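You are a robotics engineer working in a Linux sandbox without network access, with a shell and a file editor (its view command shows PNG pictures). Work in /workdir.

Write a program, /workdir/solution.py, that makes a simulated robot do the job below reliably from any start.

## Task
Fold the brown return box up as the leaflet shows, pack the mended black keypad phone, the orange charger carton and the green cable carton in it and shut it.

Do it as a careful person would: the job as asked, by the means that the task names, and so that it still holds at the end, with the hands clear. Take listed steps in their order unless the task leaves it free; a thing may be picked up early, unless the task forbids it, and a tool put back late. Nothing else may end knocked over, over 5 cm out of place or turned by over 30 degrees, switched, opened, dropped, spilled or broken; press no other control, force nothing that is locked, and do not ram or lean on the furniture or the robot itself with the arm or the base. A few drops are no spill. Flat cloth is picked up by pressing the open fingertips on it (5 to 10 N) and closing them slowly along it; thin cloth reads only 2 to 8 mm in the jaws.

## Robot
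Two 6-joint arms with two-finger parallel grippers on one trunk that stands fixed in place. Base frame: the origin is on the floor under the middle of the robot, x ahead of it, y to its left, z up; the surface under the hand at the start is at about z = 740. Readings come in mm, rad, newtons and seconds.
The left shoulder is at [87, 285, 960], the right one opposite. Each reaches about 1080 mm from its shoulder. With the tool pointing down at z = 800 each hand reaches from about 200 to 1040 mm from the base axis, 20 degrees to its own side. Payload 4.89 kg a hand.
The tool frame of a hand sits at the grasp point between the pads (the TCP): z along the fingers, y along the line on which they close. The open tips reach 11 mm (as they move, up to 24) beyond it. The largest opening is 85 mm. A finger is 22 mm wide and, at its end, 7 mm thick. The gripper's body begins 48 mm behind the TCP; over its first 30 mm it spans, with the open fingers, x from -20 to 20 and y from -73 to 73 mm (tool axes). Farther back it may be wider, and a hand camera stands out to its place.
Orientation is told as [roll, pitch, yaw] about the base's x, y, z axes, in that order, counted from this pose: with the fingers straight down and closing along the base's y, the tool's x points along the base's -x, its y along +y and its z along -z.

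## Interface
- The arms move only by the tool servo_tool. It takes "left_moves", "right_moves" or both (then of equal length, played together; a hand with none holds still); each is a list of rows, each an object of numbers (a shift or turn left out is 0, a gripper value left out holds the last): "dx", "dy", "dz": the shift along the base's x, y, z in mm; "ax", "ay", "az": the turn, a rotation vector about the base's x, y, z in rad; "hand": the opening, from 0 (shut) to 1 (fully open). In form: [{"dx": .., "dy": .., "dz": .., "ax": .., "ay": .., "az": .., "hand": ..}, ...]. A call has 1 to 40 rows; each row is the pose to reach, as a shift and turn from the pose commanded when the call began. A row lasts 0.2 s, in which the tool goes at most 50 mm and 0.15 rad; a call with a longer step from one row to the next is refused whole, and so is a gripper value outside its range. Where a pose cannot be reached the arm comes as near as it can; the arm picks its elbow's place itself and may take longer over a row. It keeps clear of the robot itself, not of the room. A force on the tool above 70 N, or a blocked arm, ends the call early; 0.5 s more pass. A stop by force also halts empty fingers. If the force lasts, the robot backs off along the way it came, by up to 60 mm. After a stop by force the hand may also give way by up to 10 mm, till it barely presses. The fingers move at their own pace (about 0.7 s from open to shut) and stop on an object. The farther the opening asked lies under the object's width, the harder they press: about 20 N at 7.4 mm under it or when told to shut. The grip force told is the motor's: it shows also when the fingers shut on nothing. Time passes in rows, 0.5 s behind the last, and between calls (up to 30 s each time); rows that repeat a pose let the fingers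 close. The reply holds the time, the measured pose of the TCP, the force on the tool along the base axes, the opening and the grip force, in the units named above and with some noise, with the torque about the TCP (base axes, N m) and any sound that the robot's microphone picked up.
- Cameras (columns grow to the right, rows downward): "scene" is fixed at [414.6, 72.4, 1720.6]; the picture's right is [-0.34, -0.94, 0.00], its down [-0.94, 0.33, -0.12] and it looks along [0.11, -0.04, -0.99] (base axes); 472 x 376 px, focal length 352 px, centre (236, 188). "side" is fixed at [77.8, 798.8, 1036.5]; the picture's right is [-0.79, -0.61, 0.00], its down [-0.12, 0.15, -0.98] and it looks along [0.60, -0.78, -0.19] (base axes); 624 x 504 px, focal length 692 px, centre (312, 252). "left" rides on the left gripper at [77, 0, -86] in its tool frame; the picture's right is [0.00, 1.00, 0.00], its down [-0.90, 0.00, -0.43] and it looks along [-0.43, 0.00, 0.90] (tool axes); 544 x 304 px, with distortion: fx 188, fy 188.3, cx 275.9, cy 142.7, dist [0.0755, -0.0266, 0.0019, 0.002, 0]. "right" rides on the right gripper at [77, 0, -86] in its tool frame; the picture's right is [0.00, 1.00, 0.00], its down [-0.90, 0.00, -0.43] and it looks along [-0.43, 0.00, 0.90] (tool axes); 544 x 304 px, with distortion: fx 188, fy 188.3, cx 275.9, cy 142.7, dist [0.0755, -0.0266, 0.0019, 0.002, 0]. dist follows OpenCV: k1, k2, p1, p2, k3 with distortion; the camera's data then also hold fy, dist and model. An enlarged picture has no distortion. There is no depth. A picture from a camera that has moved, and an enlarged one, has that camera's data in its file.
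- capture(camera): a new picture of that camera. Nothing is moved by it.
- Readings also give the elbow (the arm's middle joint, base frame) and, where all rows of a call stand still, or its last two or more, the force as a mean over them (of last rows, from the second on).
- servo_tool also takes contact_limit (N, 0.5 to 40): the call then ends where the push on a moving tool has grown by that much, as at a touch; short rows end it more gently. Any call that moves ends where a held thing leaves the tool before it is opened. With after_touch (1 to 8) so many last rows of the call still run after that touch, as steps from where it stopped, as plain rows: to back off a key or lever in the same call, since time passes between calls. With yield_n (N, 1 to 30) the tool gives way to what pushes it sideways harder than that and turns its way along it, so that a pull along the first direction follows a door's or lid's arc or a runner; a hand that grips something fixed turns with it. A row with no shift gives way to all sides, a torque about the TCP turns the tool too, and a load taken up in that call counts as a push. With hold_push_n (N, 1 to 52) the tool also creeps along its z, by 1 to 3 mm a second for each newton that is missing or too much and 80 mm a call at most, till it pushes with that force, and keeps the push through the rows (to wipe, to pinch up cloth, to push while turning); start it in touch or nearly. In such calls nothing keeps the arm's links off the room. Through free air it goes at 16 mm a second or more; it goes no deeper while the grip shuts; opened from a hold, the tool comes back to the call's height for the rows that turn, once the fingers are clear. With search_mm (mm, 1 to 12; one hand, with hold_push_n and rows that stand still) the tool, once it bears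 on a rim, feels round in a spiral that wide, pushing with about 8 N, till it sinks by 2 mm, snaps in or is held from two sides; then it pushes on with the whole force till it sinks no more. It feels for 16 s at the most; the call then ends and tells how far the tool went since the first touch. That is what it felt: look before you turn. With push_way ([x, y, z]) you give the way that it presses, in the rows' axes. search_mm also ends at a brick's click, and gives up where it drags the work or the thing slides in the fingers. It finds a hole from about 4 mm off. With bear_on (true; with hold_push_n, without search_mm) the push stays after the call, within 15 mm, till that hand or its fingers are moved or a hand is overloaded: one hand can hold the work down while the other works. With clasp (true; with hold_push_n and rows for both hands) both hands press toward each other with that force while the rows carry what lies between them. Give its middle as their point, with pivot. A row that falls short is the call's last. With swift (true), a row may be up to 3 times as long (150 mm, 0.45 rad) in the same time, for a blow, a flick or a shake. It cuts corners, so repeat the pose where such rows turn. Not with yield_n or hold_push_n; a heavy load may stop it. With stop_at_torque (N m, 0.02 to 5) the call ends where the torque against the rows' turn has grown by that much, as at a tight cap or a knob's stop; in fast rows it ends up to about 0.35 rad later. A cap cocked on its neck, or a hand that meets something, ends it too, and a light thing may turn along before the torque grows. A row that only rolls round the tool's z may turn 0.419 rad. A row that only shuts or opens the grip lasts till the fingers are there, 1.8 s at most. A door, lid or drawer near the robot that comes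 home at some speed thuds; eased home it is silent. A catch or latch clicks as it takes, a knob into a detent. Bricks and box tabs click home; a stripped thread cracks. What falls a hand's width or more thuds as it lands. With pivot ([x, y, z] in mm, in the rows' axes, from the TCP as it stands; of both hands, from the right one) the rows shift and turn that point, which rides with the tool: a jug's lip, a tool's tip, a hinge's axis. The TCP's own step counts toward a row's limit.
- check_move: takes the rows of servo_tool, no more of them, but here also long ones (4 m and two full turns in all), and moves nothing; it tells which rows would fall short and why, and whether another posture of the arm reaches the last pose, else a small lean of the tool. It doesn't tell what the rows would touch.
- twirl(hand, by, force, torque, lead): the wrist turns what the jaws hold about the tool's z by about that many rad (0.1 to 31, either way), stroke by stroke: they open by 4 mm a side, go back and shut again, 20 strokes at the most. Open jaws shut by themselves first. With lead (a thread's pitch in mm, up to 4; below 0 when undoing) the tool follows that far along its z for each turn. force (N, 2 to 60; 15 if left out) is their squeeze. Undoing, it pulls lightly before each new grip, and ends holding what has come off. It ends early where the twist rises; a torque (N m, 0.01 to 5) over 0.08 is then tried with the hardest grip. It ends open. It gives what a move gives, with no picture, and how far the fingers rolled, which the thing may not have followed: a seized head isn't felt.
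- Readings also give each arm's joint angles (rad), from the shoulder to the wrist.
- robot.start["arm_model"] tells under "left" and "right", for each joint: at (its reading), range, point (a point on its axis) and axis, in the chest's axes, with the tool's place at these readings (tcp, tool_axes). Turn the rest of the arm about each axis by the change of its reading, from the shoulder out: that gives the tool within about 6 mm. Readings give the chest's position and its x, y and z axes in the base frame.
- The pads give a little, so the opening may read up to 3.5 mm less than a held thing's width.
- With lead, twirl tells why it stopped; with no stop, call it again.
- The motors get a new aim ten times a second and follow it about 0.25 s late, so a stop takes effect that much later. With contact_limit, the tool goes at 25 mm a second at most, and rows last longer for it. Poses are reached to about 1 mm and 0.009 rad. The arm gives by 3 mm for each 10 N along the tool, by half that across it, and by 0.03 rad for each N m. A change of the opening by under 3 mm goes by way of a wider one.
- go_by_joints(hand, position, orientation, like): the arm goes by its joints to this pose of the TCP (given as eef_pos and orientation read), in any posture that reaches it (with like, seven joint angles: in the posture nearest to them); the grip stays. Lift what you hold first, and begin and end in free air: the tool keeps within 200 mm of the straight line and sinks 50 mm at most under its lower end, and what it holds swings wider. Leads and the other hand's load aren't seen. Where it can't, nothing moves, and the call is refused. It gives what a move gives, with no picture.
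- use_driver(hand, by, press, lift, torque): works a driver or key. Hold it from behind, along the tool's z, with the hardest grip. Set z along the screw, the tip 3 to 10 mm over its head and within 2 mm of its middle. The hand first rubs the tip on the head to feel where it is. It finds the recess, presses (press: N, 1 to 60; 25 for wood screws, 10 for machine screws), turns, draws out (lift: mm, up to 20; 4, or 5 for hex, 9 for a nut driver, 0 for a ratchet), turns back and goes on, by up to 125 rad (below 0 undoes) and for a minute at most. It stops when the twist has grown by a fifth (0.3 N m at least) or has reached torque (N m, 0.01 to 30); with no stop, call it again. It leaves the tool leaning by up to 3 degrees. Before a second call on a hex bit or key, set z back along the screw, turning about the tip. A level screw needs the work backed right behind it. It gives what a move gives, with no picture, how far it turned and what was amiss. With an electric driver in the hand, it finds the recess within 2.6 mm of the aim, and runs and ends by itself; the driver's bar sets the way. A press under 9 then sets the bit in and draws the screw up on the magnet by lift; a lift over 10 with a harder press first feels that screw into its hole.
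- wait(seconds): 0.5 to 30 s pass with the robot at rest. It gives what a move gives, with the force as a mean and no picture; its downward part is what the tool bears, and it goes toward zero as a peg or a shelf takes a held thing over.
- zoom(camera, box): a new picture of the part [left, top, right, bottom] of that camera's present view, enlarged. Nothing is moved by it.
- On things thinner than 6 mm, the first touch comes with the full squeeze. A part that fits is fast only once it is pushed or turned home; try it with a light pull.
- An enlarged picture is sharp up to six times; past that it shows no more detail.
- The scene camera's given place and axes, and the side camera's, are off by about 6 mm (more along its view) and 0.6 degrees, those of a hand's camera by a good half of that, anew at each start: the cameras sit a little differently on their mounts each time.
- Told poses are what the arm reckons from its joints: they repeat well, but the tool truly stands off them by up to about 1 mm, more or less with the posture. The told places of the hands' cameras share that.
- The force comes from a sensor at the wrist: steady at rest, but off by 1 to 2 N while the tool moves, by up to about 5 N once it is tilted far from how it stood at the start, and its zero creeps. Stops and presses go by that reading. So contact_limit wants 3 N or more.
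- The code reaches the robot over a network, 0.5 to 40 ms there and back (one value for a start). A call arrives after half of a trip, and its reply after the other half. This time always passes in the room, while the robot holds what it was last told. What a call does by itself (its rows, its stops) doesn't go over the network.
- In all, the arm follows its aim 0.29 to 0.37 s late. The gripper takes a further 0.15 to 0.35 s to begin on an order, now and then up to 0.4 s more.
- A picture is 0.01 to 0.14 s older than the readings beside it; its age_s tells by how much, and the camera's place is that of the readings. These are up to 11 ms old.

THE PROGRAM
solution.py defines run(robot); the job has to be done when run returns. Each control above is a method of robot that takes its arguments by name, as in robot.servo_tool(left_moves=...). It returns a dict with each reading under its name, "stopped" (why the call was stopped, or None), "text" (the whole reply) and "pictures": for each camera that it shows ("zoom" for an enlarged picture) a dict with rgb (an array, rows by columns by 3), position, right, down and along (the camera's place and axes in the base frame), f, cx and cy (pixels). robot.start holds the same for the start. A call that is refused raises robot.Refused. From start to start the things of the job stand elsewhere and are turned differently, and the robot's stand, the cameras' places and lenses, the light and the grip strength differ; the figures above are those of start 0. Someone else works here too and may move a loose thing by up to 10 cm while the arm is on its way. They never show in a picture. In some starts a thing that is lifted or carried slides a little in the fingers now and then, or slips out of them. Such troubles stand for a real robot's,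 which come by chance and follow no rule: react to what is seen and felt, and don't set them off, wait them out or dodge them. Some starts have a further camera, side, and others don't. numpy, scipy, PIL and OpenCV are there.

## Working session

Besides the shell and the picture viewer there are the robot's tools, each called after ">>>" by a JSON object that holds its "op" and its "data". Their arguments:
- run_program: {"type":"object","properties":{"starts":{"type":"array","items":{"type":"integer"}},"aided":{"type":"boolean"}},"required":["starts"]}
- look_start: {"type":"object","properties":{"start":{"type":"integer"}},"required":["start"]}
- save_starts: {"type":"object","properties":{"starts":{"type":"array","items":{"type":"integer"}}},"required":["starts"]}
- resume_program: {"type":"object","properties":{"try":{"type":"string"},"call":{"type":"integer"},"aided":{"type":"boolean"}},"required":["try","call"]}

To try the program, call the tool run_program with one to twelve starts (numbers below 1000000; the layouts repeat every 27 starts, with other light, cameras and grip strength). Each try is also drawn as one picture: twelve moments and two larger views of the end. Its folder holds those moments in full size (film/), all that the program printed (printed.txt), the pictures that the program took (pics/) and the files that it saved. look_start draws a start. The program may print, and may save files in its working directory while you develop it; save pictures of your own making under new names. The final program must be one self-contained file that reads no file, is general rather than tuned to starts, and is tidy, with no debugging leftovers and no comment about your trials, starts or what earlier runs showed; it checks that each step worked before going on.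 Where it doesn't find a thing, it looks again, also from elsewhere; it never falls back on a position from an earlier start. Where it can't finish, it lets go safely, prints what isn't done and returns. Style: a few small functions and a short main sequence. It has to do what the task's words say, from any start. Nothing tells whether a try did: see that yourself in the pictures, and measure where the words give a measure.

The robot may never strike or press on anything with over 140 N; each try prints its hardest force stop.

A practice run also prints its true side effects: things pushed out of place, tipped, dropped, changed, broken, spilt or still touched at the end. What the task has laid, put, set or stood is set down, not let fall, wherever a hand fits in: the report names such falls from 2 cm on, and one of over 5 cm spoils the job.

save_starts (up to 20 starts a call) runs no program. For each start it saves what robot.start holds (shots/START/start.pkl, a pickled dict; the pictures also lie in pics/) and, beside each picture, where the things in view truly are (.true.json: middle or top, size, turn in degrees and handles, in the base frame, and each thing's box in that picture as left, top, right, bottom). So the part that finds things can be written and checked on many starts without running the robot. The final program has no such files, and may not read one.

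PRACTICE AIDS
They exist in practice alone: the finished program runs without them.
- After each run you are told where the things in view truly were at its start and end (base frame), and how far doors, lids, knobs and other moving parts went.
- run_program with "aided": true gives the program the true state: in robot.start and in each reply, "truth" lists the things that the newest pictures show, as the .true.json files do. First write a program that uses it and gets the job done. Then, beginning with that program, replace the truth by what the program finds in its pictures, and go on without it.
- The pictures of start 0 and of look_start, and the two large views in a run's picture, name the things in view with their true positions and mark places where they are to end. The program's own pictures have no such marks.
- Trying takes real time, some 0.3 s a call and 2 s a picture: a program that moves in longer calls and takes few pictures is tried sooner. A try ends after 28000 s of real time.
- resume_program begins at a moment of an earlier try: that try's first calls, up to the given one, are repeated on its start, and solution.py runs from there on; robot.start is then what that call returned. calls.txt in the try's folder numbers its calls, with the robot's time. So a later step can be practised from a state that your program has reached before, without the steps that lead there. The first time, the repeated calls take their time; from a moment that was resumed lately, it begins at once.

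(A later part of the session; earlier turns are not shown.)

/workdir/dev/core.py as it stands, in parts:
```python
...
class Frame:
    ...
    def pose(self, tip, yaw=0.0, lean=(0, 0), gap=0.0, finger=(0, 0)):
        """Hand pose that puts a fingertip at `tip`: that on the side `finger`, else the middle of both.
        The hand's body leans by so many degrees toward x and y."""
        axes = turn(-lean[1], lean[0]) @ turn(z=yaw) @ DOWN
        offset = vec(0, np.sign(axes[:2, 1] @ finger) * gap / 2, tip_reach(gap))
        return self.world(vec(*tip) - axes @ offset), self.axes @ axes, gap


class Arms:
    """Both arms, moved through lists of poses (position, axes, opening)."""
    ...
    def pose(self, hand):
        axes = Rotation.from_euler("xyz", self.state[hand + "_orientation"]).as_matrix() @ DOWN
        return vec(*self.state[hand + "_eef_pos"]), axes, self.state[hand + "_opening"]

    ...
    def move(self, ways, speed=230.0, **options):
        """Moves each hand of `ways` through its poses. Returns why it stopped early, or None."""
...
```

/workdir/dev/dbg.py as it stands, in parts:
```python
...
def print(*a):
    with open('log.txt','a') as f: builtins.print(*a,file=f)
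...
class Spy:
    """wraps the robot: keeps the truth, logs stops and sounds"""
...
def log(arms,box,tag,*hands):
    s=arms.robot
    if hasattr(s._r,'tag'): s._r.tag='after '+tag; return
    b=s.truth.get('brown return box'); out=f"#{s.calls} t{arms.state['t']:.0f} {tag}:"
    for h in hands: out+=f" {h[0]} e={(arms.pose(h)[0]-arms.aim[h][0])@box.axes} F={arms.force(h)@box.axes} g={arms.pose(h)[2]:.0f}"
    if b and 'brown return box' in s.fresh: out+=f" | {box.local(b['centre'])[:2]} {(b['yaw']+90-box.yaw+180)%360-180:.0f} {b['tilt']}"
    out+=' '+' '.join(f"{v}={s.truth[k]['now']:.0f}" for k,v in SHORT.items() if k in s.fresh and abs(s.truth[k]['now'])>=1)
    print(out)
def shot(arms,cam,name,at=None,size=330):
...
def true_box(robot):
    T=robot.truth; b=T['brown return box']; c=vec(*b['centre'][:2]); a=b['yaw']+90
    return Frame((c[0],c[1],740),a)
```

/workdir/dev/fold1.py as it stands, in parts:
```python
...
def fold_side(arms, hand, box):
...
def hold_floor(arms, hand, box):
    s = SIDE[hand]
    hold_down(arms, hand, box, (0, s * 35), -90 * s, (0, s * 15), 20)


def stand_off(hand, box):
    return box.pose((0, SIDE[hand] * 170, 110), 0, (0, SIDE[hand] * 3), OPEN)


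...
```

```bash
cd /workdir; ls; echo ------; cat dev/core.py; echo ------; cat dev/dbg.py; echo -----; cat dev/fold1.py; echo -----; cat dev/m1.py
```

```text
__pycache__
dev
dry.py
geo.py
last.sh
mk.sh
mont.py
pics
rect.py
runs
shots
solution.py
start0
------
import cv2
import numpy as np
from scipy.spatial.transform import Rotation

SIDE = {"left": 1, "right": -1}
OTHER = {"left": "right", "right": "left"}
DOWN = np.diag([-1.0, 1.0, -1.0])   # the tool's axes at orientation [0, 0, 0]
OPEN = 85.0


class Failed(Exception):
    """A step could not be done."""


def vec(*xs):
    return np.array(xs, float)


def turn(x=0.0, y=0.0, z=0.0):
    """Rotation matrix of a rotation vector given in degrees."""
    return Rotation.from_rotvec([x, y, z], degrees=True).as_matrix()


def tip_reach(gap):
    """How far the fingertips stand beyond the TCP at this opening."""
    return float(np.interp(gap, [0, 20, 40, 60, 85], [24, 24, 22.3, 18.8, 11]))


class Frame:
    """A level frame on the table. For the box: x toward the lid, y to the left."""

    def __init__(self, origin, yaw):
        self.origin, self.yaw, self.axes = vec(*origin), yaw, turn(z=yaw)

    def world(self, p):
        return np.asarray(p, float) @ self.axes.T + self.origin

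    def local(self, p):
        return (np.asarray(p, float) - self.origin) @ self.axes

    def pose(self, tip, yaw=0.0, lean=(0, 0), gap=0.0, finger=(0, 0)):
        """Hand pose that puts a fingertip at `tip`: that on the side `finger`, else the middle of both.
        The hand's body leans by so many degrees toward x and y."""
        axes = turn(-lean[1], lean[0]) @ turn(z=yaw) @ DOWN
        offset = vec(0, np.sign(axes[:2, 1] @ finger) * gap / 2, tip_reach(gap))
        return self.world(vec(*tip) - axes @ offset), self.axes @ axes, gap


class Arms:
    """Both arms, moved through lists of poses (position, axes, opening)."""

    def __init__(self, robot):
        self.robot, self.state = robot, robot.start
        self.aim = {hand: self.pose(hand) for hand in SIDE}

    def pose(self, hand):
        axes = Rotation.from_euler("xyz", self.state[hand + "_orientation"]).as_matrix() @ DOWN
        return vec(*self.state[hand + "_eef_pos"]), axes, self.state[hand + "_opening"]

    def force(self, hand):
        return vec(*self.state[hand + "_contact_force"])

    def wait(self, seconds):
        self.state = self.robot.wait(seconds=seconds)

    def steps(self, hand, poses, speed):
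        """The way through the poses, cut into rows of 0.2 s at `speed` mm/s."""
        rows, (p, axes, _) = [], self.aim[hand]
        for q, new_axes, gap in poses:
            spin = Rotation.from_matrix(new_axes @ axes.T).as_rotvec()
            n = max(1, int(np.ceil(max(np.linalg.norm(q - p) / (0.2 * speed), np.linalg.norm(spin) / 0.14) - 0.01)))
            rows += [(p + (q - p) * i / n, Rotation.from_rotvec(spin * i / n).as_matrix() @ axes, gap)
                     for i in range(1, n + 1)]
            p, axes = q, new_axes
        return rows

    def move(self, ways, speed=230.0, **options):
        """Moves each hand of `ways` through its poses. Returns why it stopped early, or None."""
        rows = {hand: self.steps(hand, poses, speed) for hand, poses in ways.items()}
        count = max(map(len, rows.values()))
        for first in range(0, count, 40):
            moves = {}
            for hand, way in rows.items():
                part = (way + way[-1:] * count)[first:min(first + 40, count)]
                moves[hand + "_moves"] = [self.row(hand, pose) for pose in part]
                self.aim[hand] = part[-1]
            self.state = self.robot.servo_tool(**moves, **options)
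            if self.state["stopped"]:
                for hand in ways:
                    self.aim[hand] = (*self.pose(hand)[:2], self.aim[hand][2])
                return self.state["stopped"]
        return None

    def row(self, hand, pose):
        p, axes, _ = self.aim[hand]
        numbers = [*(pose[0] - p), *Rotation.from_matrix(pose[1] @ axes.T).as_rotvec(), np.clip(pose[2] / OPEN, 0, 1)]
        return dict(zip(("dx", "dy", "dz", "ax", "ay", "az", "hand"), map(float, numbers)))

    def go(self, hand, *poses, **options):
        return self.move({hand: poses}, **options)

    def shifted(self, hand, by, gap=None):
        p, axes, old_gap = self.aim[hand]
        return p + by, axes, old_gap if gap is None else gap

------
import time, builtins
from PIL import Image
np.set_printoptions(precision=1, suppress=True, linewidth=200)
def print(*a):
    with open('log.txt','a') as f: builtins.print(*a,file=f)
SHORT={'left side':'LS','right side':'RS','left front ear':'LFE','right front ear':'RFE','left back ear':'LBE','right back ear':'RBE','front wall':'FW','wall top':'WT','inner wall':'IW','back wall':'BW','lid':'LID','lid flap':'FL','left lid wing':'LW','right lid wing':'RW'}
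class Spy:
    """wraps the robot: keeps the truth, logs stops and sounds"""
    def __init__(s,robot):
        s._r=robot; s.start=robot.start; s.Refused=robot.Refused; s.truth={}; s.fresh=[]; s.cams={}; s.n=0; s.calls=0; s.t0=time.time(); s.note(robot.start)
    def note(s,r):
        s.fresh=[]
        for t in r.get('truth') or []:
            n=t['name'].replace('brown return box ',''); s.truth[n]=t; s.fresh.append(n)
        for c,p in (r.get('pictures') or {}).items():
            if c!='zoom': s.cams[c]=p
        if r.get('stopped') and 'as much as was asked' not in r['stopped']: print('   STOP',r['stopped'][:200])
        for l in r.get('text','').split('\n'):
            if any(w in l for w in ('sound','click','thud','heard','crack')): print('   SOUND',l[:200])
        if 'left_eef_pos' in r: s.last=r
        return r
    def __getattr__(s,name):
        f=getattr(s._r,name)
        def g(*a,**k):
            s.calls+=1
            return s.note(f(*a,**k))
        return g
def log(arms,box,tag,*hands):
    s=arms.robot
    if hasattr(s._r,'tag'): s._r.tag='after '+tag; return
    b=s.truth.get('brown return box'); out=f"#{s.calls} t{arms.state['t']:.0f} {tag}:"
    for h in hands: out+=f" {h[0]} e={(arms.pose(h)[0]-arms.aim[h][0])@box.axes} F={arms.force(h)@box.axes} g={arms.pose(h)[2]:.0f}"
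    if b and 'brown return box' in s.fresh: out+=f" | {box.local(b['centre'])[:2]} {(b['yaw']+90-box.yaw+180)%360-180:.0f} {b['tilt']}"
    out+=' '+' '.join(f"{v}={s.truth[k]['now']:.0f}" for k,v in SHORT.items() if k in s.fresh and abs(s.truth[k]['now'])>=1)
    print(out)
def shot(arms,cam,name,at=None,size=330):
    s=arms.robot
    if hasattr(s._r,'tag'): return
    if at is None or cam in SIDE or cam not in s.cams: p=s.capture(camera=cam)['pictures'][cam]
    if at is not None:
        c=s.cams[cam]; d=np.array(at)-c['position']; z=d@c['along']
        x=c['cx']+c['f']*(d@c['right'])/z; y=c['cy']+c['f']*(d@c['down'])/z; w=c['f']*size/z/2
        H,W=c['rgb'].shape[:2]; hh=w*H/W
        p=s.zoom(camera=cam,box=[int(max(0,x-w)),int(max(0,y-hh)),int(min(W,x+w)),int(min(H,y+hh))])['pictures']['zoom']
    if name: s.n+=1; Image.fromarray(p['rgb']).save(f'v{s.n:02d}_{name}.png')
def true_box(robot):
    T=robot.truth; b=T['brown return box']; c=vec(*b['centre'][:2]); a=b['yaw']+90
    return Frame((c[0],c[1],740),a)
-----

FLOOR_X, FLOOR_Y, WALL = 61.5, 96.5, 47.0
EAR_X = 58.2


def hold_down(arms, hand, box, spot, yaw, lean, gap=0.0, via=()):
    """Presses the card to the table with the fingertips."""
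    at = lambda z: box.pose((*spot, z), yaw, lean, gap)
    arms.go(hand, *via, at(90), at(14))
    arms.go(hand, at(-1.5), speed=40)
    log(arms, box, 'hold', hand)


def catch_edge(arms, hand, box, edge, out, yaw):
    """Sets a pad on the table and presses it against the card's edge. Returns the pad's offset from the edge (along out, up)."""
    out = vec(*out)
    at = lambda d, z: box.pose((*(vec(*edge) + d * out), z), yaw, 3 * out, OPEN, out)
    arms.go(hand, at(5, 70), at(5, 5))
    arms.go(hand, at(5, -4), speed=10, contact_limit=3)
    low = arms.pose(hand)[0][2] - at(5, 0)[0][2] - 0.5
    before = arms.force(hand)
    arms.go(hand, at(5, low), at(-3, low), speed=20)
    push = (arms.force(hand) - before) @ box.axes[:, :2] @ out
    log(arms, box, f'edge low={low:.1f} push={push:.1f}', hand)
    return -3 + (push - 8) / 2.5, low


def swing(box, hinge, out, yaw, gap, path):
    """Poses of the outer pad's tip round a crease, for (angle, radius, lean outward) of each."""
    out = vec(*out)
    return [box.pose((*(vec(*hinge[:2]) + out * r * np.cos(np.radians(a))), hinge[2] + r * np.sin(np.radians(a))),
                     yaw, lean * out, gap, out) for a, r, lean in path]


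def fold_side(arms, hand, box):
    s = SIDE[hand]
    bite, low = catch_edge(arms, hand, box, (0, s * (FLOOR_Y + WALL)), (0, s), 0)
    r = WALL + bite
    hinge = (0, s * FLOOR_Y, low + 0.5)
    rise = [(a, r, 3) for a in (0, 5, 10, 15, 20)] + [(30, r, 10), (40, r, 17), (50, r - 1, 24), (60, r - 3, 30), (70, 39, 30), (80, 38, 30)]
    arms.go(hand, *swing(box, hinge, (0, s), 0, OPEN, rise), speed=40)
    log(arms, box, 'side80', hand)
    hinge = (0, s * FLOOR_Y, 2.5)
    over = [(a, 38, 25) for a in range(90, 136, 15)]
    arms.go(hand, *swing(box, hinge, (0, s), 0, OPEN, over), speed=60)
    log(arms, box, 'side135', hand)
    arms.wait(4)
    arms.go(hand, *swing(box, hinge, (0, s), 0, OPEN, [(120, 39, 25), (100, 40, 25), (80, 41, 25), (60, 44, 25), (62, 90, 15)]), speed=120)
    log(arms, box, 'side done', hand)


def fold_ear(arms, hand, box, end):
    """Sweeps one finger round the ear's crease, then pinches the ear against the side."""
    s, gap, z = SIDE[hand], 50.0, 14.0
    def at(angle, z=z):
        a = np.radians(angle)
        return box.pose((end * (EAR_X + 34 * np.cos(a)), s * (100 + 4 - 33 * np.sin(a)), z), 0, (0, 0), gap, (0, -s))
    start = lambda z: box.pose((end * (EAR_X + 34), s * 128, z), 0, (0, 0), gap, (0, -s))
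    arms.go(hand, start(75), start(z))
    pinch = lambda gap, z=z: box.pose((end * (EAR_X - 27), s * 98, z), 0, (0, 0), gap)
    arms.go(hand, *[at(a) for a in range(0, 121, 20)], pinch(gap), speed=90)
    log(arms, box, 'ear swept', hand)
    arms.go(hand, (*pinch(gap)[:2], 7.0))
    log(arms, box, 'ear pinched', hand)
    arms.go(hand, (*pinch(gap)[:2], 24.0))
    arms.go(hand, pinch(24.0, 75))
    log(arms, box, 'ear done', hand)


def hold_floor(arms, hand, box):
    s = SIDE[hand]
    hold_down(arms, hand, box, (0, s * 35), -90 * s, (0, s * 15), 20)


def stand_off(hand, box):
    return box.pose((0, SIDE[hand] * 170, 110), 0, (0, SIDE[hand] * 3), OPEN)


def swap(arms, box, holder):
    """The holder lets go, and the other hand takes its place."""
    s = SIDE[holder]
    up = arms.shifted(holder, vec(0, 0, 80))
    ready = box.pose((0, -s * 70, 100), 90 * s, (0, -s * 15), 20)
    arms.move({holder: [up, stand_off(holder, box)], OTHER[holder]: [ready]})
    hold_floor(arms, OTHER[holder], box)

-----
def run(robot):
    robot=Spy(robot); arms=Arms(robot); box=true_box(robot)
    arms.move({'right':[stand_off('right',box)],'left':[box.pose((0,70,100),-90,(0,15),20)]})
    hold_floor(arms,'left',box)
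    shot(arms,'right',None)
    fold_side(arms,'right',box)
    swap(arms,box,'left')
    shot(arms,'left',None)
    fold_side(arms,'left',box)
    for end in (1,-1): fold_ear(arms,'left',box,end)
    shot(arms,'left','l')
    swap(arms,box,'right')
    shot(arms,'right',None)
    for end in (1,-1): fold_ear(arms,'right',box,end)
    arms.move({'left':[arms.shifted('left',vec(0,0,80)),box.pose((0,170,230),0,(0,10),0)],'right':[box.pose((0,-170,230),0,(0,-10),OPEN)]})
    shot(arms,'side','side',box.world((0,0,20)))
    shot(arms,'scene','scene',box.world((0,0,20)))
    log(arms,box,'end')
    print('real',time.time()-robot.t0)
```

```bash
cd /workdir; cat dry.py; echo -----; cat dev/mock.py; echo ----; cat last.sh mk.sh mont.py; nproc; free -g
```

```text
import sys,json,builtins,os
sys.path.insert(0,'/workdir/dev'); os.chdir('/tmp')
from mock import *
n=int(sys.argv[1]); verbose=len(sys.argv)>2 and sys.argv[2]=='v'
truth=json.load(open(f'/workdir/shots/{n}/pics/000_scene.true.json'))['things']
G={}; exec(open('/workdir/solution.py').read(),G)
m=Mock(n,truth,verbose); G['run'](m); print('time',round(m.t),'calls',m.calls,'worst gap',m.worst)
-----
"""Offline kinematic stand-in for the robot: reach, joint limits and clearances."""
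import pickle, numpy as np, sys
from scipy.spatial.transform import Rotation as Rot
R0=np.diag([-1.,1,-1])
def tip_len(g): return float(np.interp(g,[0,20,40,60,85],[24,23.8,22,18.5,11]))
def seg(a,b,r,n=None):
    a=np.array(a,float); b=np.array(b,float); n=n or max(2,int(np.linalg.norm(b-a)/r*1.2)+1)
    return [[*(a+(b-a)*t),r] for t in np.linspace(0,1,n)]
def hand_spheres(g):
    t=tip_len(g); S=[]; k=g/85
    for s in (-1,1):
        for x in (-7,0,7): S+=seg((x,s*(g/2+4),t-4),(x,s*(g/2+4),t-34),4)
        for x in (-7,7):
            S+=seg((x,s*(g/2+9),t-36),(x,s*(g/2+25.5),t-51),6.5)
            S+=seg((x,s*(g/2+25.5),t-51),(x,s*(55.5+6.6*k),-64-24*k),6.5)
        for x in (-13,0,13): S+=seg((x,s*(g/2+7.5),t-44.5),(x,s*13,-77),6.5)
        S+=seg((0,s*(55.5+6.6*k),-64-24*k),(0,s*30,-84),9)
        S+=seg((0,s*14,-95),(0,s*14,-110),29)
    S+=seg((0,0,-112),(0,0,-190),43)
    S+=[[82,0,-97,21]]+seg((75,0,-105),(40,0,-130),8)+[[-50,0,-125,20]]
    return np.array(S)
class Arm:
    def __init__(s,m,chest):
        s.idx=[0,1,3,4,5,6]; s.at=np.array(m['at'])[s.idx]; s.rng=np.array(m['range'])[s.idx]
        s.P=np.array(m['point'])[s.idx]+chest; s.A=np.array(m['axis'])[s.idx]; s.A/=np.linalg.norm(s.A,axis=1)[:,None]
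        s.tcp=np.array(m['tcp'])+chest; s.R=np.array(m['tool_axes']).T; s.q=s.at.copy()
    def fk(s,q):
        R=np.eye(3); t=np.zeros(3); P=[];A=[]
        for i in range(6):
            p=R@s.P[i]+t; a=R@s.A[i]; P.append(p); A.append(a)
            Q=Rot.from_rotvec(a*(q[i]-s.at[i])).as_matrix(); R=Q@R; t=Q@(t-p)+p
        return R@s.tcp+t,R@s.R,np.array(P),np.array(A)
    def ik(s,p,R):
        q=s.q.copy()
        for _ in range(30):
            x,Q,P,A=s.fk(q); e=np.r_[p-x,300*Rot.from_matrix(R@Q.T).as_rotvec()]
            if np.abs(e).max()<0.05: break
            J=np.r_[np.cross(A,x-P).T,300*A.T]
            q=np.clip(q+np.clip(np.linalg.solve(J.T@J+25*np.eye(6),J.T@e),-.3,.3),*s.rng.T)
        s.q=q; return np.abs(e).max()
    def spheres(s,g):
        x,R,P,A=s.fk(s.q); H=hand_spheres(g); H=np.c_[H[:,:3]@R.T+x,H[:,3]]
        w2=x-R[:,2]*242; z=R[:,2]; a=(P[4]-w2)/np.linalg.norm(P[4]-w2); b=(P[4]-P[3])/np.linalg.norm(P[4]-P[3])
        L=seg(w2+z*45,w2-z*25,43)+seg(w2,P[4]+a*25,43)+seg(P[4],P[3]-b*20,45)+seg(P[3],P[2],45)+seg(P[2],P[2]+b*130,60)+seg(P[2]+b*135,P[1],58)
        return H,np.array(L)
def gap(A,B):
    D=np.linalg.norm(A[:,None,:3]-B[None,:,:3],axis=2)-A[:,None,3]-B[None,:,3]
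    i,j=np.unravel_index(D.argmin(),D.shape); return D[i,j],A[i,:3]
class Refused(Exception): pass
class Mock:
    Refused=Refused
    def __init__(s,n,truth=None,verbose=True):
        s.start=pickle.load(open(f'/workdir/shots/{n}/start.pkl','rb')); s.t=0; s.calls=0; s.verbose=verbose
        if truth: s.start['truth']=truth
        ch=np.array(s.start['chest position']); s.arm={h:Arm(s.start['arm_model'][h],ch) for h in ('left','right')}
        s.cmd={h:(np.array(s.start[h+'_eef_pos']),R0.copy()) for h in s.arm}; s.g={h:85. for h in s.arm}
        s.extra=None; s.tag=''; s.worst=(1e9,'')
    def reply(s,stopped=None):
        r=dict(stopped=stopped,t=s.t,text='',pictures={})
        for h,(p,R) in s.cmd.items():
            r[h+'_eef_pos']=list(p); r[h+'_orientation']=list(Rot.from_matrix(R@R0.T).as_euler('xyz')); r[h+'_contact_force']=[0,0,0]
            r[h+'_wrist_torque']=[0,0,0]; r[h+'_opening']=s.g[h]; r[h+'_grip_force']=0; r[h+'_joint angles']=list(np.insert(s.arm[h].q,2,0))
        return r
    def servo_tool(s,left_moves=None,right_moves=None,contact_limit=None,swift=False,**kw):
        mv={h:m for h,m in (('left',left_moves),('right',right_moves)) if m}; c0=dict(s.cmd); s.calls+=1
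        n=len(next(iter(mv.values()))); assert n<=40 and all(len(m)==n for m in mv.values())
        mg=(1e9,0); low=1e9; err=0; stopped=None; ex=(1e9,'')
        for i in range(n):
            dt=0.2
            for h,m in mv.items():
                r=m[i]; p=c0[h][0]+[r.get(k,0) for k in('dx','dy','dz')]; R=Rot.from_rotvec([r.get(k,0) for k in('ax','ay','az')]).as_matrix()@c0[h][1]
                d=np.linalg.norm(p-s.cmd[h][0]); rv=Rot.from_matrix(R@s.cmd[h][1].T).as_rotvec(); a=np.linalg.norm(rv); k=3 if swift else 1
                roll=d<1e-6 and np.linalg.norm(np.cross(rv,R[:,2]))<1e-6
                if d>50*k+1e-6 or a>(0.419 if roll else 0.15*k)+1e-6: raise Refused(f'step {d} {a}')
                if contact_limit: dt=max(dt,d/25)
                if 'hand' in r: s.g[h]=r['hand']*85
                s.cmd[h]=(p,R); err=max(err,s.arm[h].ik(p,R))
            s.t+=dt
            S={h:s.arm[h].spheres(s.g[h]) for h in s.arm}
            g=gap(np.r_[S['left'][0],S['left'][1]],np.r_[S['right'][0],S['right'][1]])
            if g[0]<mg[0]: mg=g
            for h in mv:
                A=np.r_[S[h][0],S[h][1]]; big=A[A[:,3]>4.5]; low=min(low,(big[:,2]-big[:,3]).min()-740)
                if s.extra:
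                    e=s.extra(A)
                    if e[0]<ex[0]: ex=e
                if contact_limit and (A[:,2]-A[:,3]).min()<740.4 and mv[h][-1].get('dz',0)<-1: stopped='touch'
            if stopped: break
        s.t+=0.5
        if mg[0]<s.worst[0]: s.worst=(mg[0],s.tag)
        lim=min(min((a.q-a.rng[:,0]).min(),(a.rng[:,1]-a.q).min()) for a in s.arm.values())
        flag=(' HANDS' if mg[0]<10 else '')+(' REACH' if err>1 else '')+(' LOW' if low<6 else '')+(' LIMIT' if lim<0.1 else '')+(' THING' if ex[0]<3 else '')
        if s.verbose or flag: print(f'{s.calls:3d} t={s.t:5.1f} {s.tag:22s} {"".join(h[0] for h in mv):2s} n={n:2d} gap={mg[0]:4.0f} low={low:4.0f} lim={lim:.2f} w2={[round(float(a.q[4]),2) for a in s.arm.values()]}'+(f' ex={ex[0]:.0f} {ex[1]}' if s.extra else '')+flag)
        return s.reply(stopped)
    def wait(s,seconds): s.t+=seconds; return s.reply()
    def capture(s,camera): return dict(stopped=None,text='',pictures={camera:s.start['pictures'][camera]})
    def zoom(s,camera,box): return dict(stopped=None,text='',pictures={'zoom':s.start['pictures'][camera]})
----
#!/bin/bash
d=$(ls -d /workdir/runs/* | sort -V | tail -1); echo $d; cut -c1-${2:-220} $d/log.txt | tail -${1:-60}; tail -5 $d/printed.txt
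ls $d/v*.png >/dev/null 2>&1 && python3 /workdir/mont.py /workdir/pics/m.png ${3:-3} ${4:-0.8} $d/v*.png
#!/bin/bash
cd /workdir; cat "$@" > solution.py; python3 -m py_compile solution.py
import sys
from PIL import Image, ImageDraw
def mont(out, files, cols, rot=0, scale=1.0, label=True):
    ims=[Image.open(f).convert('RGB').rotate(rot) for f in files]
    ims=[i.resize((int(i.width*scale),int(i.height*scale)),Image.LANCZOS) for i in ims]
    w=max(i.width for i in ims); h=max(i.height for i in ims)
    rows=(len(ims)+cols-1)//cols
    W=Image.new('RGB',(w*cols,h*rows))
    for k,i in enumerate(ims):
        if label:
            d=ImageDraw.Draw(i); t=files[k].split('/')[-1][:-4]; d.rectangle([0,0,6*len(t)+4,12],fill=(0,0,0)); d.text((2,0),t,fill=(255,255,0))
        W.paste(i,(w*(k%cols),h*(k//cols)))
    W.save(out)
if __name__=='__main__':
    mont(sys.argv[1], sys.argv[4:], int(sys.argv[2]), scale=float(sys.argv[3]))
2
               total        used        free      shared  buff/cache   available
Mem:               3           0           3           0           0           3
Swap:              0           0           0
```

View /workdir/start0/pics/000_side.png

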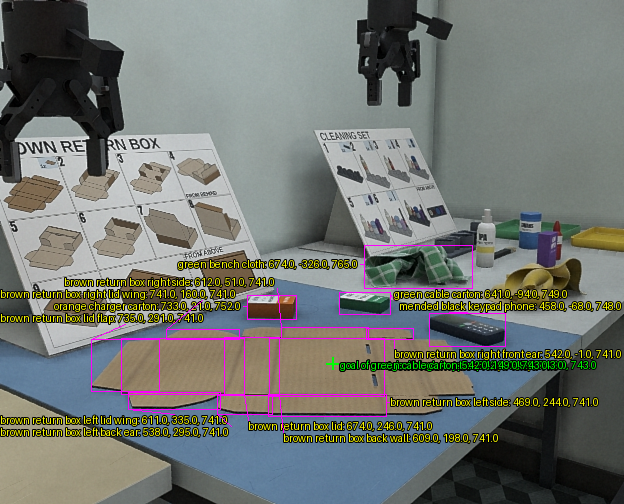

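```bash
cd /workdir; sed -i 's/hold_down(arms, hand, box, (0, s \* 35), -90 \* s, (0, s \* 15), 20)/hold_down(arms, hand, box, (0, s * 42), -90 * s, (0, s * 15), 20)/' dev/fold1.py; ./mk.sh dev/core.py dev/dbg.py dev/fold1.py dev/m1.py; python3 dry.py 24; ls pics runs
```

```text
time 71 calls 42 worst gap (np.float64(11.520907844025281), 'after side80')
pics:
all0.png
all1.png
all2.png
blankA.png
leafA.png
m.png
rect.png

runs:
003_start0
004_start0
005_start24
006_start24
007_start24
008_start24
009_start24
010_start24
```

>>> {"op": "run_program", "data": {"starts": [24], "aided": true}}

```text
start 24: the program ran to its end; ended at 86 s after 44 calls; force stops 0; side effects: none; picture: runs/011_start24/film.png
truly, at the start (base frame, mm): brown return box middle [524.0, 34.0, 741.0], turned -95.0 degrees; mended black keypad phone middle [507.0, -213.0, 748.0], turned -139.0 degrees; brown return box inside top [525.0, 34.0, 743.0], turned -95.0 degrees; orange charger carton middle [645.0, -195.0, 752.0], turned 56.0 degrees; green cable carton middle [777.0, -201.0, 749.0], turned -100.0 degrees; brown return box left side middle [535.0, 153.0, 741.0], turned to 0.0 degrees (shut 90.0, open 0.0); brown return box left back ear middle [619.0, 145.0, 741.0], turned to 0.0 degrees (shut 90.0, open 0.0); brown return box back wall middle [609.0, 26.0, 741.0], turned to -0.0 degrees (shut 90.0, open 0.0); brown return box left front ear middle [448.0, 161.0, 741.0], turned to -0.0 degrees (shut 90.0, open 0.0); yellow polishing cloth middle [503.0, -472.0, 760.0], its own corners [[578.0, -421.0, 741.0], [560.0, -513.0, 743.0], [438.0, -547.0, 741.0], [525.0, -409.0, 750.0]], 24% lying open; brown return box front wall middle [439.0, 41.0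, 741.0], turned to -0.0 degrees (shut 90.0, open 0.0); brown return box left lid wing middle [701.0, 127.0, 741.0], turned to 0.0 degrees (shut 90.0, open 0.0); brown return box wall top middle [412.0, 44.0, 741.0], turned to -0.0 degrees (shut 90.0, open 0.0); brown return box lid middle [688.0, 19.0, 741.0], turned to -0.0 degrees (shut 90.0, open 0.0); brown return box inner wall middle [386.0, 46.0, 741.0], turned to -0.0 degrees (shut 90.0, open 0.0); green bench cloth middle [724.0, -476.0, 765.0], its own corners [[644.0, -461.0, 755.0], [642.0, -536.0, 745.0], [688.0, -518.0, 767.0], [749.0, -366.0, 741.0]], 22% lying open
truly, at the end (base frame, mm): brown return box middle [526.0, 43.0, 741.0], turned -96.0 degrees; mended black keypad phone middle [507.0, -213.0, 748.0], turned -139.0 degrees; brown return box inside top [527.0, 43.0, 743.0], turned -96.0 degrees; orange charger carton middle [645.0, -195.0, 752.0], turned 56.0 degrees; green cable carton middle [777.0, -201.0, 749.0], turned -100.0 degrees; brown return box right side middle [514.0, -76.0, 744.0], turned to 5.4 degrees (shut 90.0, open 0.0); brown return box right back ear middle [598.0, -84.0, 744.0], turned to -0.0 degrees (shut 90.0, open 0.0); brown return box right front ear middle [427.0, -68.0, 744.0], turned to -0.0 degrees (shut 90.0, open 0.0); brown return box left side middle [537.0, 163.0, 742.0], turned to 0.0 degrees (shut 90.0, open 0.0); brown return box left front ear middle [450.0, 171.0, 742.0], turned to -0.0 degrees (shut 90.0, open 0.0); brown return box left back ear middle [622.0, 154.0, 742.0], turned to 0.1 degrees (shut 90.0, open 0.0); brown return box right lid wing middle [682.0, -82.0, 742.0], turned to 0.0 degrees (shut 90.0, open 0.0); brown return box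 back wall middle [611.0, 35.0, 742.0], turned to 0.0 degrees (shut 90.0, open 0.0); brown return box front wall middle [441.0, 51.0, 742.0], turned to 0.0 degrees (shut 90.0, open 0.0); brown return box left lid wing middle [704.0, 136.0, 742.0], turned to 0.6 degrees (shut 90.0, open 0.0); brown return box wall top middle [414.0, 54.0, 742.0], turned to -0.0 degrees (shut 90.0, open 0.0)
truly, parts that move: brown return box left side turns from 90 (shut) to 0 (open) degrees: 0 at the start, 0 to 1.3 on the way, 0 at the end; brown return box left back ear turns from 90 (shut) to 0 (open) degrees: 0 at the start, 0 to 0.1 on the way, 0.1 at the end; brown return box back wall turns from 90 (shut) to 0 (open) degrees: -0 at the start, -0 to 0.1 on the way, 0 at the end; brown return box left front ear turns from 90 (shut) to 0 (open) degrees: -0 at the start, -0 to -0 on the way, -0 at the end; brown return box front wall turns from 90 (shut) to 0 (open) degrees: -0 at the start, -0 to -0 on the way, 0 at the end; brown return box left lid wing turns from 90 (shut) to 0 (open) degrees: 0 at the start, 0 to 0.6 on the way, 0.6 at the end; brown return box wall top turns from 90 (shut) to 0 (open) degrees: -0 at the start, -0 to -0 on the way, -0 at the end; brown return box lid turns from 90 (shut) to 0 (open) degrees: -0 at the start, -0.1 to -0 on the way, -0 at the end
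```

```bash
cd /workdir; ./last.sh
```

```text
/workdir/runs/011_start24
real 108.70514559745789
```

```bash
cd /workdir; ls runs/011_start24 runs/010_start24; cat runs/011_start24/printed.txt | cut -c1-250; head -20 solution.py | tail -3; grep -n "def print" -A2 solution.py
```

```text
runs/010_start24:
calls.txt
film
film.png
log.txt
pics
printed.txt
solution.py

runs/011_start24:
calls.txt
film
film.png
log.txt
pics
printed.txt
solution.py

def turn(x=0.0, y=0.0, z=0.0):
    """Rotation matrix of a rotation vector given in degrees."""
109:def print(*a):
110-    with open('log.txt','a') as f: builtins.print(*a,file=f)
111-SHORT={'left side':'LS','right side':'RS','left front ear':'LFE','right front ear':'RFE','left back ear':'LBE','right back ear':'RBE','front wall':'FW','wall top':'WT','inner wall':'IW','back wall':'BW','lid':'LID','lid flap':'FL','left lid wing':'LW','right lid wing':'RW'}
```

```bash
cd /workdir; wc runs/011_start24/log.txt; cat runs/011_start24/log.txt | cut -c1-250; ls -la runs/011_start24 runs/011_start24/pics; cat runs/011_start24/calls.txt | cut -c1-200| head -50
```

```text
 1  2 24 runs/011_start24/log.txt
real 108.70514559745789
runs/011_start24:
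total 1584
drwxr-xr-x  4 agent agent    4096 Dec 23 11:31 .
drwxr-xr-x 11 agent agent    4096 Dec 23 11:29 ..
-rw-r--r--  1 agent agent     897 Jan  1  1970 calls.txt
drwxr-xr-x  2 agent agent    4096 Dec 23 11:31 film
-rw-r--r--  1 agent agent 1582913 Jan  1  1970 film.png
-rw-r--r--  1 agent agent      24 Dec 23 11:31 log.txt
drwxr-xr-x  2 agent agent    4096 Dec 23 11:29 pics
-rw-r--r--  1 agent agent       0 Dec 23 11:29 printed.txt
-rw-r--r--  1 agent agent   11471 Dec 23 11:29 solution.py

runs/011_start24/pics:
total 1212
drwxr-xr-x 2 agent agent   4096 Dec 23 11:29 .
drwxr-xr-x 4 agent agent   4096 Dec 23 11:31 ..
-rw-r--r-- 1 agent agent    266 Jan  1  1970 000_left.json
-rw-r--r-- 1 agent agent 270909 Jan  1  1970 000_left.png
-rw-r--r-- 1 agent agent    270 Jan  1  1970 000_right.json
-rw-r--r-- 1 agent agent 220370 Jan  1  1970 000_right.png
-rw-r--r-- 1 agent agent    195 Jan  1  1970 000_scene.json
-rw-r--r-- 1 agent agent 282399 Jan  1  1970 000_scene.png
-rw-r--r-- 1 agent agent    196 Jan  1  1970 000_side.json
-rw-r--r-- 1 agent agent 435338 Jan  1  1970 000_side.png
1 3.1 s servo_tool
2 4.3 s servo_tool
3 5.4 s servo_tool
4 6.8 s servo_tool
5 8.4 s servo_tool
6 9.7 s servo_tool
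7 13.1 s servo_tool
8 14.6 s servo_tool
9 19.1 s wait
10 21.8 s servo_tool
11 26.1 s servo_tool
12 27.4 s servo_tool
13 28.4 s servo_tool
14 29.8 s servo_tool
15 31.5 s servo_tool
16 32.9 s servo_tool
17 36.4 s servo_tool
18 37.8 s servo_tool
19 42.4 s wait
20 44.2 s servo_tool
21 45.8 s servo_tool
22 48.3 s servo_tool
23 49.9 s servo_tool
24 51.2 s servo_tool
25 52.2 s servo_tool
26 53.9 s servo_tool
27 56.3 s servo_tool
28 57.8 s servo_tool
29 59.0 s servo_tool
30 60.1 s servo_tool
31 63.5 s servo_tool
32 64.8 s servo_tool
33 65.8 s servo_tool
34 67.4 s servo_tool
35 69.9 s servo_tool
36 71.3 s servo_tool
37 72.6 s servo_tool
38 73.6 s servo_tool
39 75.3 s servo_tool
40 77.7 s servo_tool
41 79.8 s servo_tool
42 81.2 s servo_tool
43 82.3 s servo_tool
44 85.7 s servo_tool
```

```bash
cd /workdir; sed -i "s/hasattr(s._r,'tag')/type(s._r).__name__=='Mock'/" dev/dbg.py
cat > dev/m1.py <<'EOF'
def run(robot):
    robot=Spy(robot); arms=Arms(robot); box=true_box(robot)
    arms.move({'right':[stand_off('right',box)],'left':[box.pose((0,70,100),-90,(0,15),20)]})
    hold_floor(arms,'left',box)
    shot(arms,'right',None)
    fold_side(arms,'right',box)
    log(arms,box,'end','left')
    print('real',time.time()-robot.t0)
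EOF
./mk.sh dev/core.py dev/dbg.py dev/fold1.py dev/m1.py; cat dev/e4.py | head -80; cat dev/lib0.py | head -120
```

```text
def run(robot):
    t0=time.time()
    b=Bot(robot); b.snap('right')
    O,B=V(525,34,740),rz(-95)
    W=lambda u,v,z: O+B@V(u,v,z)
    BR=B@rz(90)
    def ang(): return b.truth['right side']['now']
    S=dict(R=BR@rx(20)@R0,g=30)
    off=lambda: V(0,-S['g']/2,tip_len(S['g']))
    tip=lambda p: (p-S['R']@off(),S['R'],S['g'])
    def log(t): print(t,B.T@(b.pose('right')[0]+S['R']@off()-O),B.T@b.force('right'),b.angles(),round(time.time()-t0))
    pol=lambda a,r: W(96.5+r*np.cos(np.radians(a)),0,r*np.sin(np.radians(a))+3)
    def out(a):
        b.go('right',*[tip(pol(x,38)) for x in range(a,74,-5)],tip(W(112,0,25)),tip(W(124,0,18)),mm=8); log('   released')
    def push(a):
        b.go('right',tip(W(112,0,25)),*[tip(pol(x,38)) for x in range(80,a+1,5)],mm=5); log(f'push{a}')
    push(120); out(120)
    push(120)
    for t in (1,3,10,20):
        b.note(robot.wait(seconds=t)); log(f'hold{t}')
    out(120)
    b.note(robot.wait(seconds=10)); log('after 10')
    for k in range(2): push(120); out(120)
    push(140); out(140)
    # bend back
    for a in (50,30,15):
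        u=96.5+40*np.cos(np.radians(a))+30; z=40*np.sin(np.radians(a))-8
        b.go('right',tip(W(u,0,max(z,4))),mm=4); log(f'back{a}')
        b.go('right',tip(W(130,0,20)),tip(W(122,0,18)) if a==50 else tip(W(130,0,14)),mm=6); log('   released')
import numpy as np, json, time, cv2
from PIL import Image
from scipy.spatial.transform import Rotation as Rot, Slerp
np.set_printoptions(precision=1, suppress=True, linewidth=200)
R0=np.diag([-1.,1,-1])
def rz(a): return Rot.from_euler('z',a,degrees=True).as_matrix()
def ry(a): return Rot.from_euler('y',a,degrees=True).as_matrix()
def rx(a): return Rot.from_euler('x',a,degrees=True).as_matrix()
V=lambda *a: np.array(a,float)
def tip_len(opening):
    return float(np.interp(opening,[0,20,40,60,85],[24,23.5,22,18.5,11]))
class Bot:
    def __init__(s,robot):
        s.robot=robot; s.r=robot.start; s.cmd={}; s.truth={}; s.n=0
        s.note(s.r)
        for h in ('left','right'): s.sync(h)
    def note(s,r):
        if 'left_eef_pos' in r: s.r=r
        for t in r.get('truth') or []: s.truth[t['name'].replace('brown return box ','')]=t
        s.fresh=[t['name'].replace('brown return box ','') for t in r.get('truth') or []]
        return r
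    def pose(s,h):
        return np.array(s.r[h+'_eef_pos'],float), Rot.from_euler('xyz',s.r[h+'_orientation']).as_matrix()@R0
    def force(s,h): return np.array(s.r[h+'_contact_force'],float)
    def sync(s,h): s.cmd[h]=s.pose(h)
    def rows(s,h,way,mm,rad):
        """way: list of (p,R,hand)"""
        out=[]; p,R=s.cmd[h]
        for w in way:
            q,Q=w[0],w[1]; g=w[2] if len(w)>2 else None
            if Q is None: Q=R
            rv=Rot.from_matrix(Q@R.T).as_rotvec()
            n=max(1,int(np.ceil(max(np.linalg.norm(q-p)/mm,np.linalg.norm(rv)/rad)-1e-6)))
            for i in range(1,n+1): out.append((p+(q-p)*i/n,Rot.from_rotvec(rv*i/n).as_matrix()@R,g))
            p,R=q,Q
        return out
    def play(s,paths,**kw):
        n=max(len(v) for v in paths.values())
        paths={h:v+[v[-1]]*(n-len(v)) for h,v in paths.items()}
        for k in range(0,n,40):
            args={}
            for h,v in paths.items():
                p0,Q0=s.cmd[h]; rows=[]
                for p,R,g in v[k:k+40]:
                    d=p-p0; a=Rot.from_matrix(R@Q0.T).as_rotvec()
                    row=dict(zip(('dx','dy','dz','ax','ay','az'),map(float,[*d,*a])))
                    if g is not None: row['hand']=float(np.clip(g/85,0,1))
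                    rows.append(row)
                args[h+'_moves']=rows
            r=s.note(s.robot.servo_tool(**args,**kw))
            for h,v in paths.items():
                s.cmd[h]=v[k:k+40][-1][:2]
                if r['stopped'] or 'hold_push_n' in kw or 'yield_n' in kw: s.sync(h)
            if r['stopped']: 
                print('   stopped:',r['stopped'][:90]); break
        return r
    def go(s,h,*way,mm=40,rad=0.12,**kw):
        return s.play({h:s.rows(h,way,mm,rad)},**kw)
    def go2(s,L,R,mm=40,rad=0.12,**kw):
        return s.play({'left':s.rows('left',L,mm,rad),'right':s.rows('right',R,mm,rad)},**kw)
    def shift(s,h,d,**kw): return s.go(h,(s.cmd[h][0]+np.array(d,float),None),**kw)
    def zoom_at(s,cam,p,size,name=None):
        c=s.cams[cam]; d=np.array(p)-c['position']; z=d@c['along']
        x=c['cx']+c['f']*(d@c['right'])/z; y=c['cy']+c['f']*(d@c['down'])/z; w=c['f']*size/z/2
        H,W=c['rgb'].shape[:2]; hh=w*H/W
        box=[int(max(0,x-w)),int(max(0,y-hh)),int(min(W,x+w)),int(min(H,y+hh))]
        r=s.note(s.robot.zoom(camera=cam,box=box))
        if name: s.save(r['pictures']['zoom'],name)
        return r['pictures']['zoom']
    def snap(s,cam,name=None):
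        r=s.note(s.robot.capture(camera=cam)); p=r['pictures'][cam]
        if not hasattr(s,'cams'): s.cams={}
        s.cams[cam]=p
        if name: s.save(p,name)
        return p
    def save(s,p,name):
        s.n+=1; Image.fromarray(p['rgb']).save(f'v{s.n:02d}_{name}.png')
    def angles(s):
        return ' '.join(f"{n}={s.truth[n]['now']:.0f}" for n in s.fresh if 'now' in s.truth[n] and abs(s.truth[n]['now'])>=0.5)
    def show(s,tag,*hs):
        b=s.truth.get('brown return box',{})
        print(f"[{s.r['t']:.0f}] {tag}:",*[f"{h[0]} p={s.pose(h)[0]} e={s.pose(h)[0]-s.cmd[h][0]} F={s.force(h)} o={s.r[h+'_opening']}" for h in hs],'|',b.get('centre'),b.get('yaw'),b.get('tilt'),s.angles())
def true_frame(bot):
    T=bot.truth; b=T['brown return box']; c=np.array(b['centre'][:2]); a=b['yaw']
    return V(c[0],c[1],740), rz(a)
import builtins
def print(*a):
    with open('log.txt','a') as f: builtins.print(*a,file=f)
```

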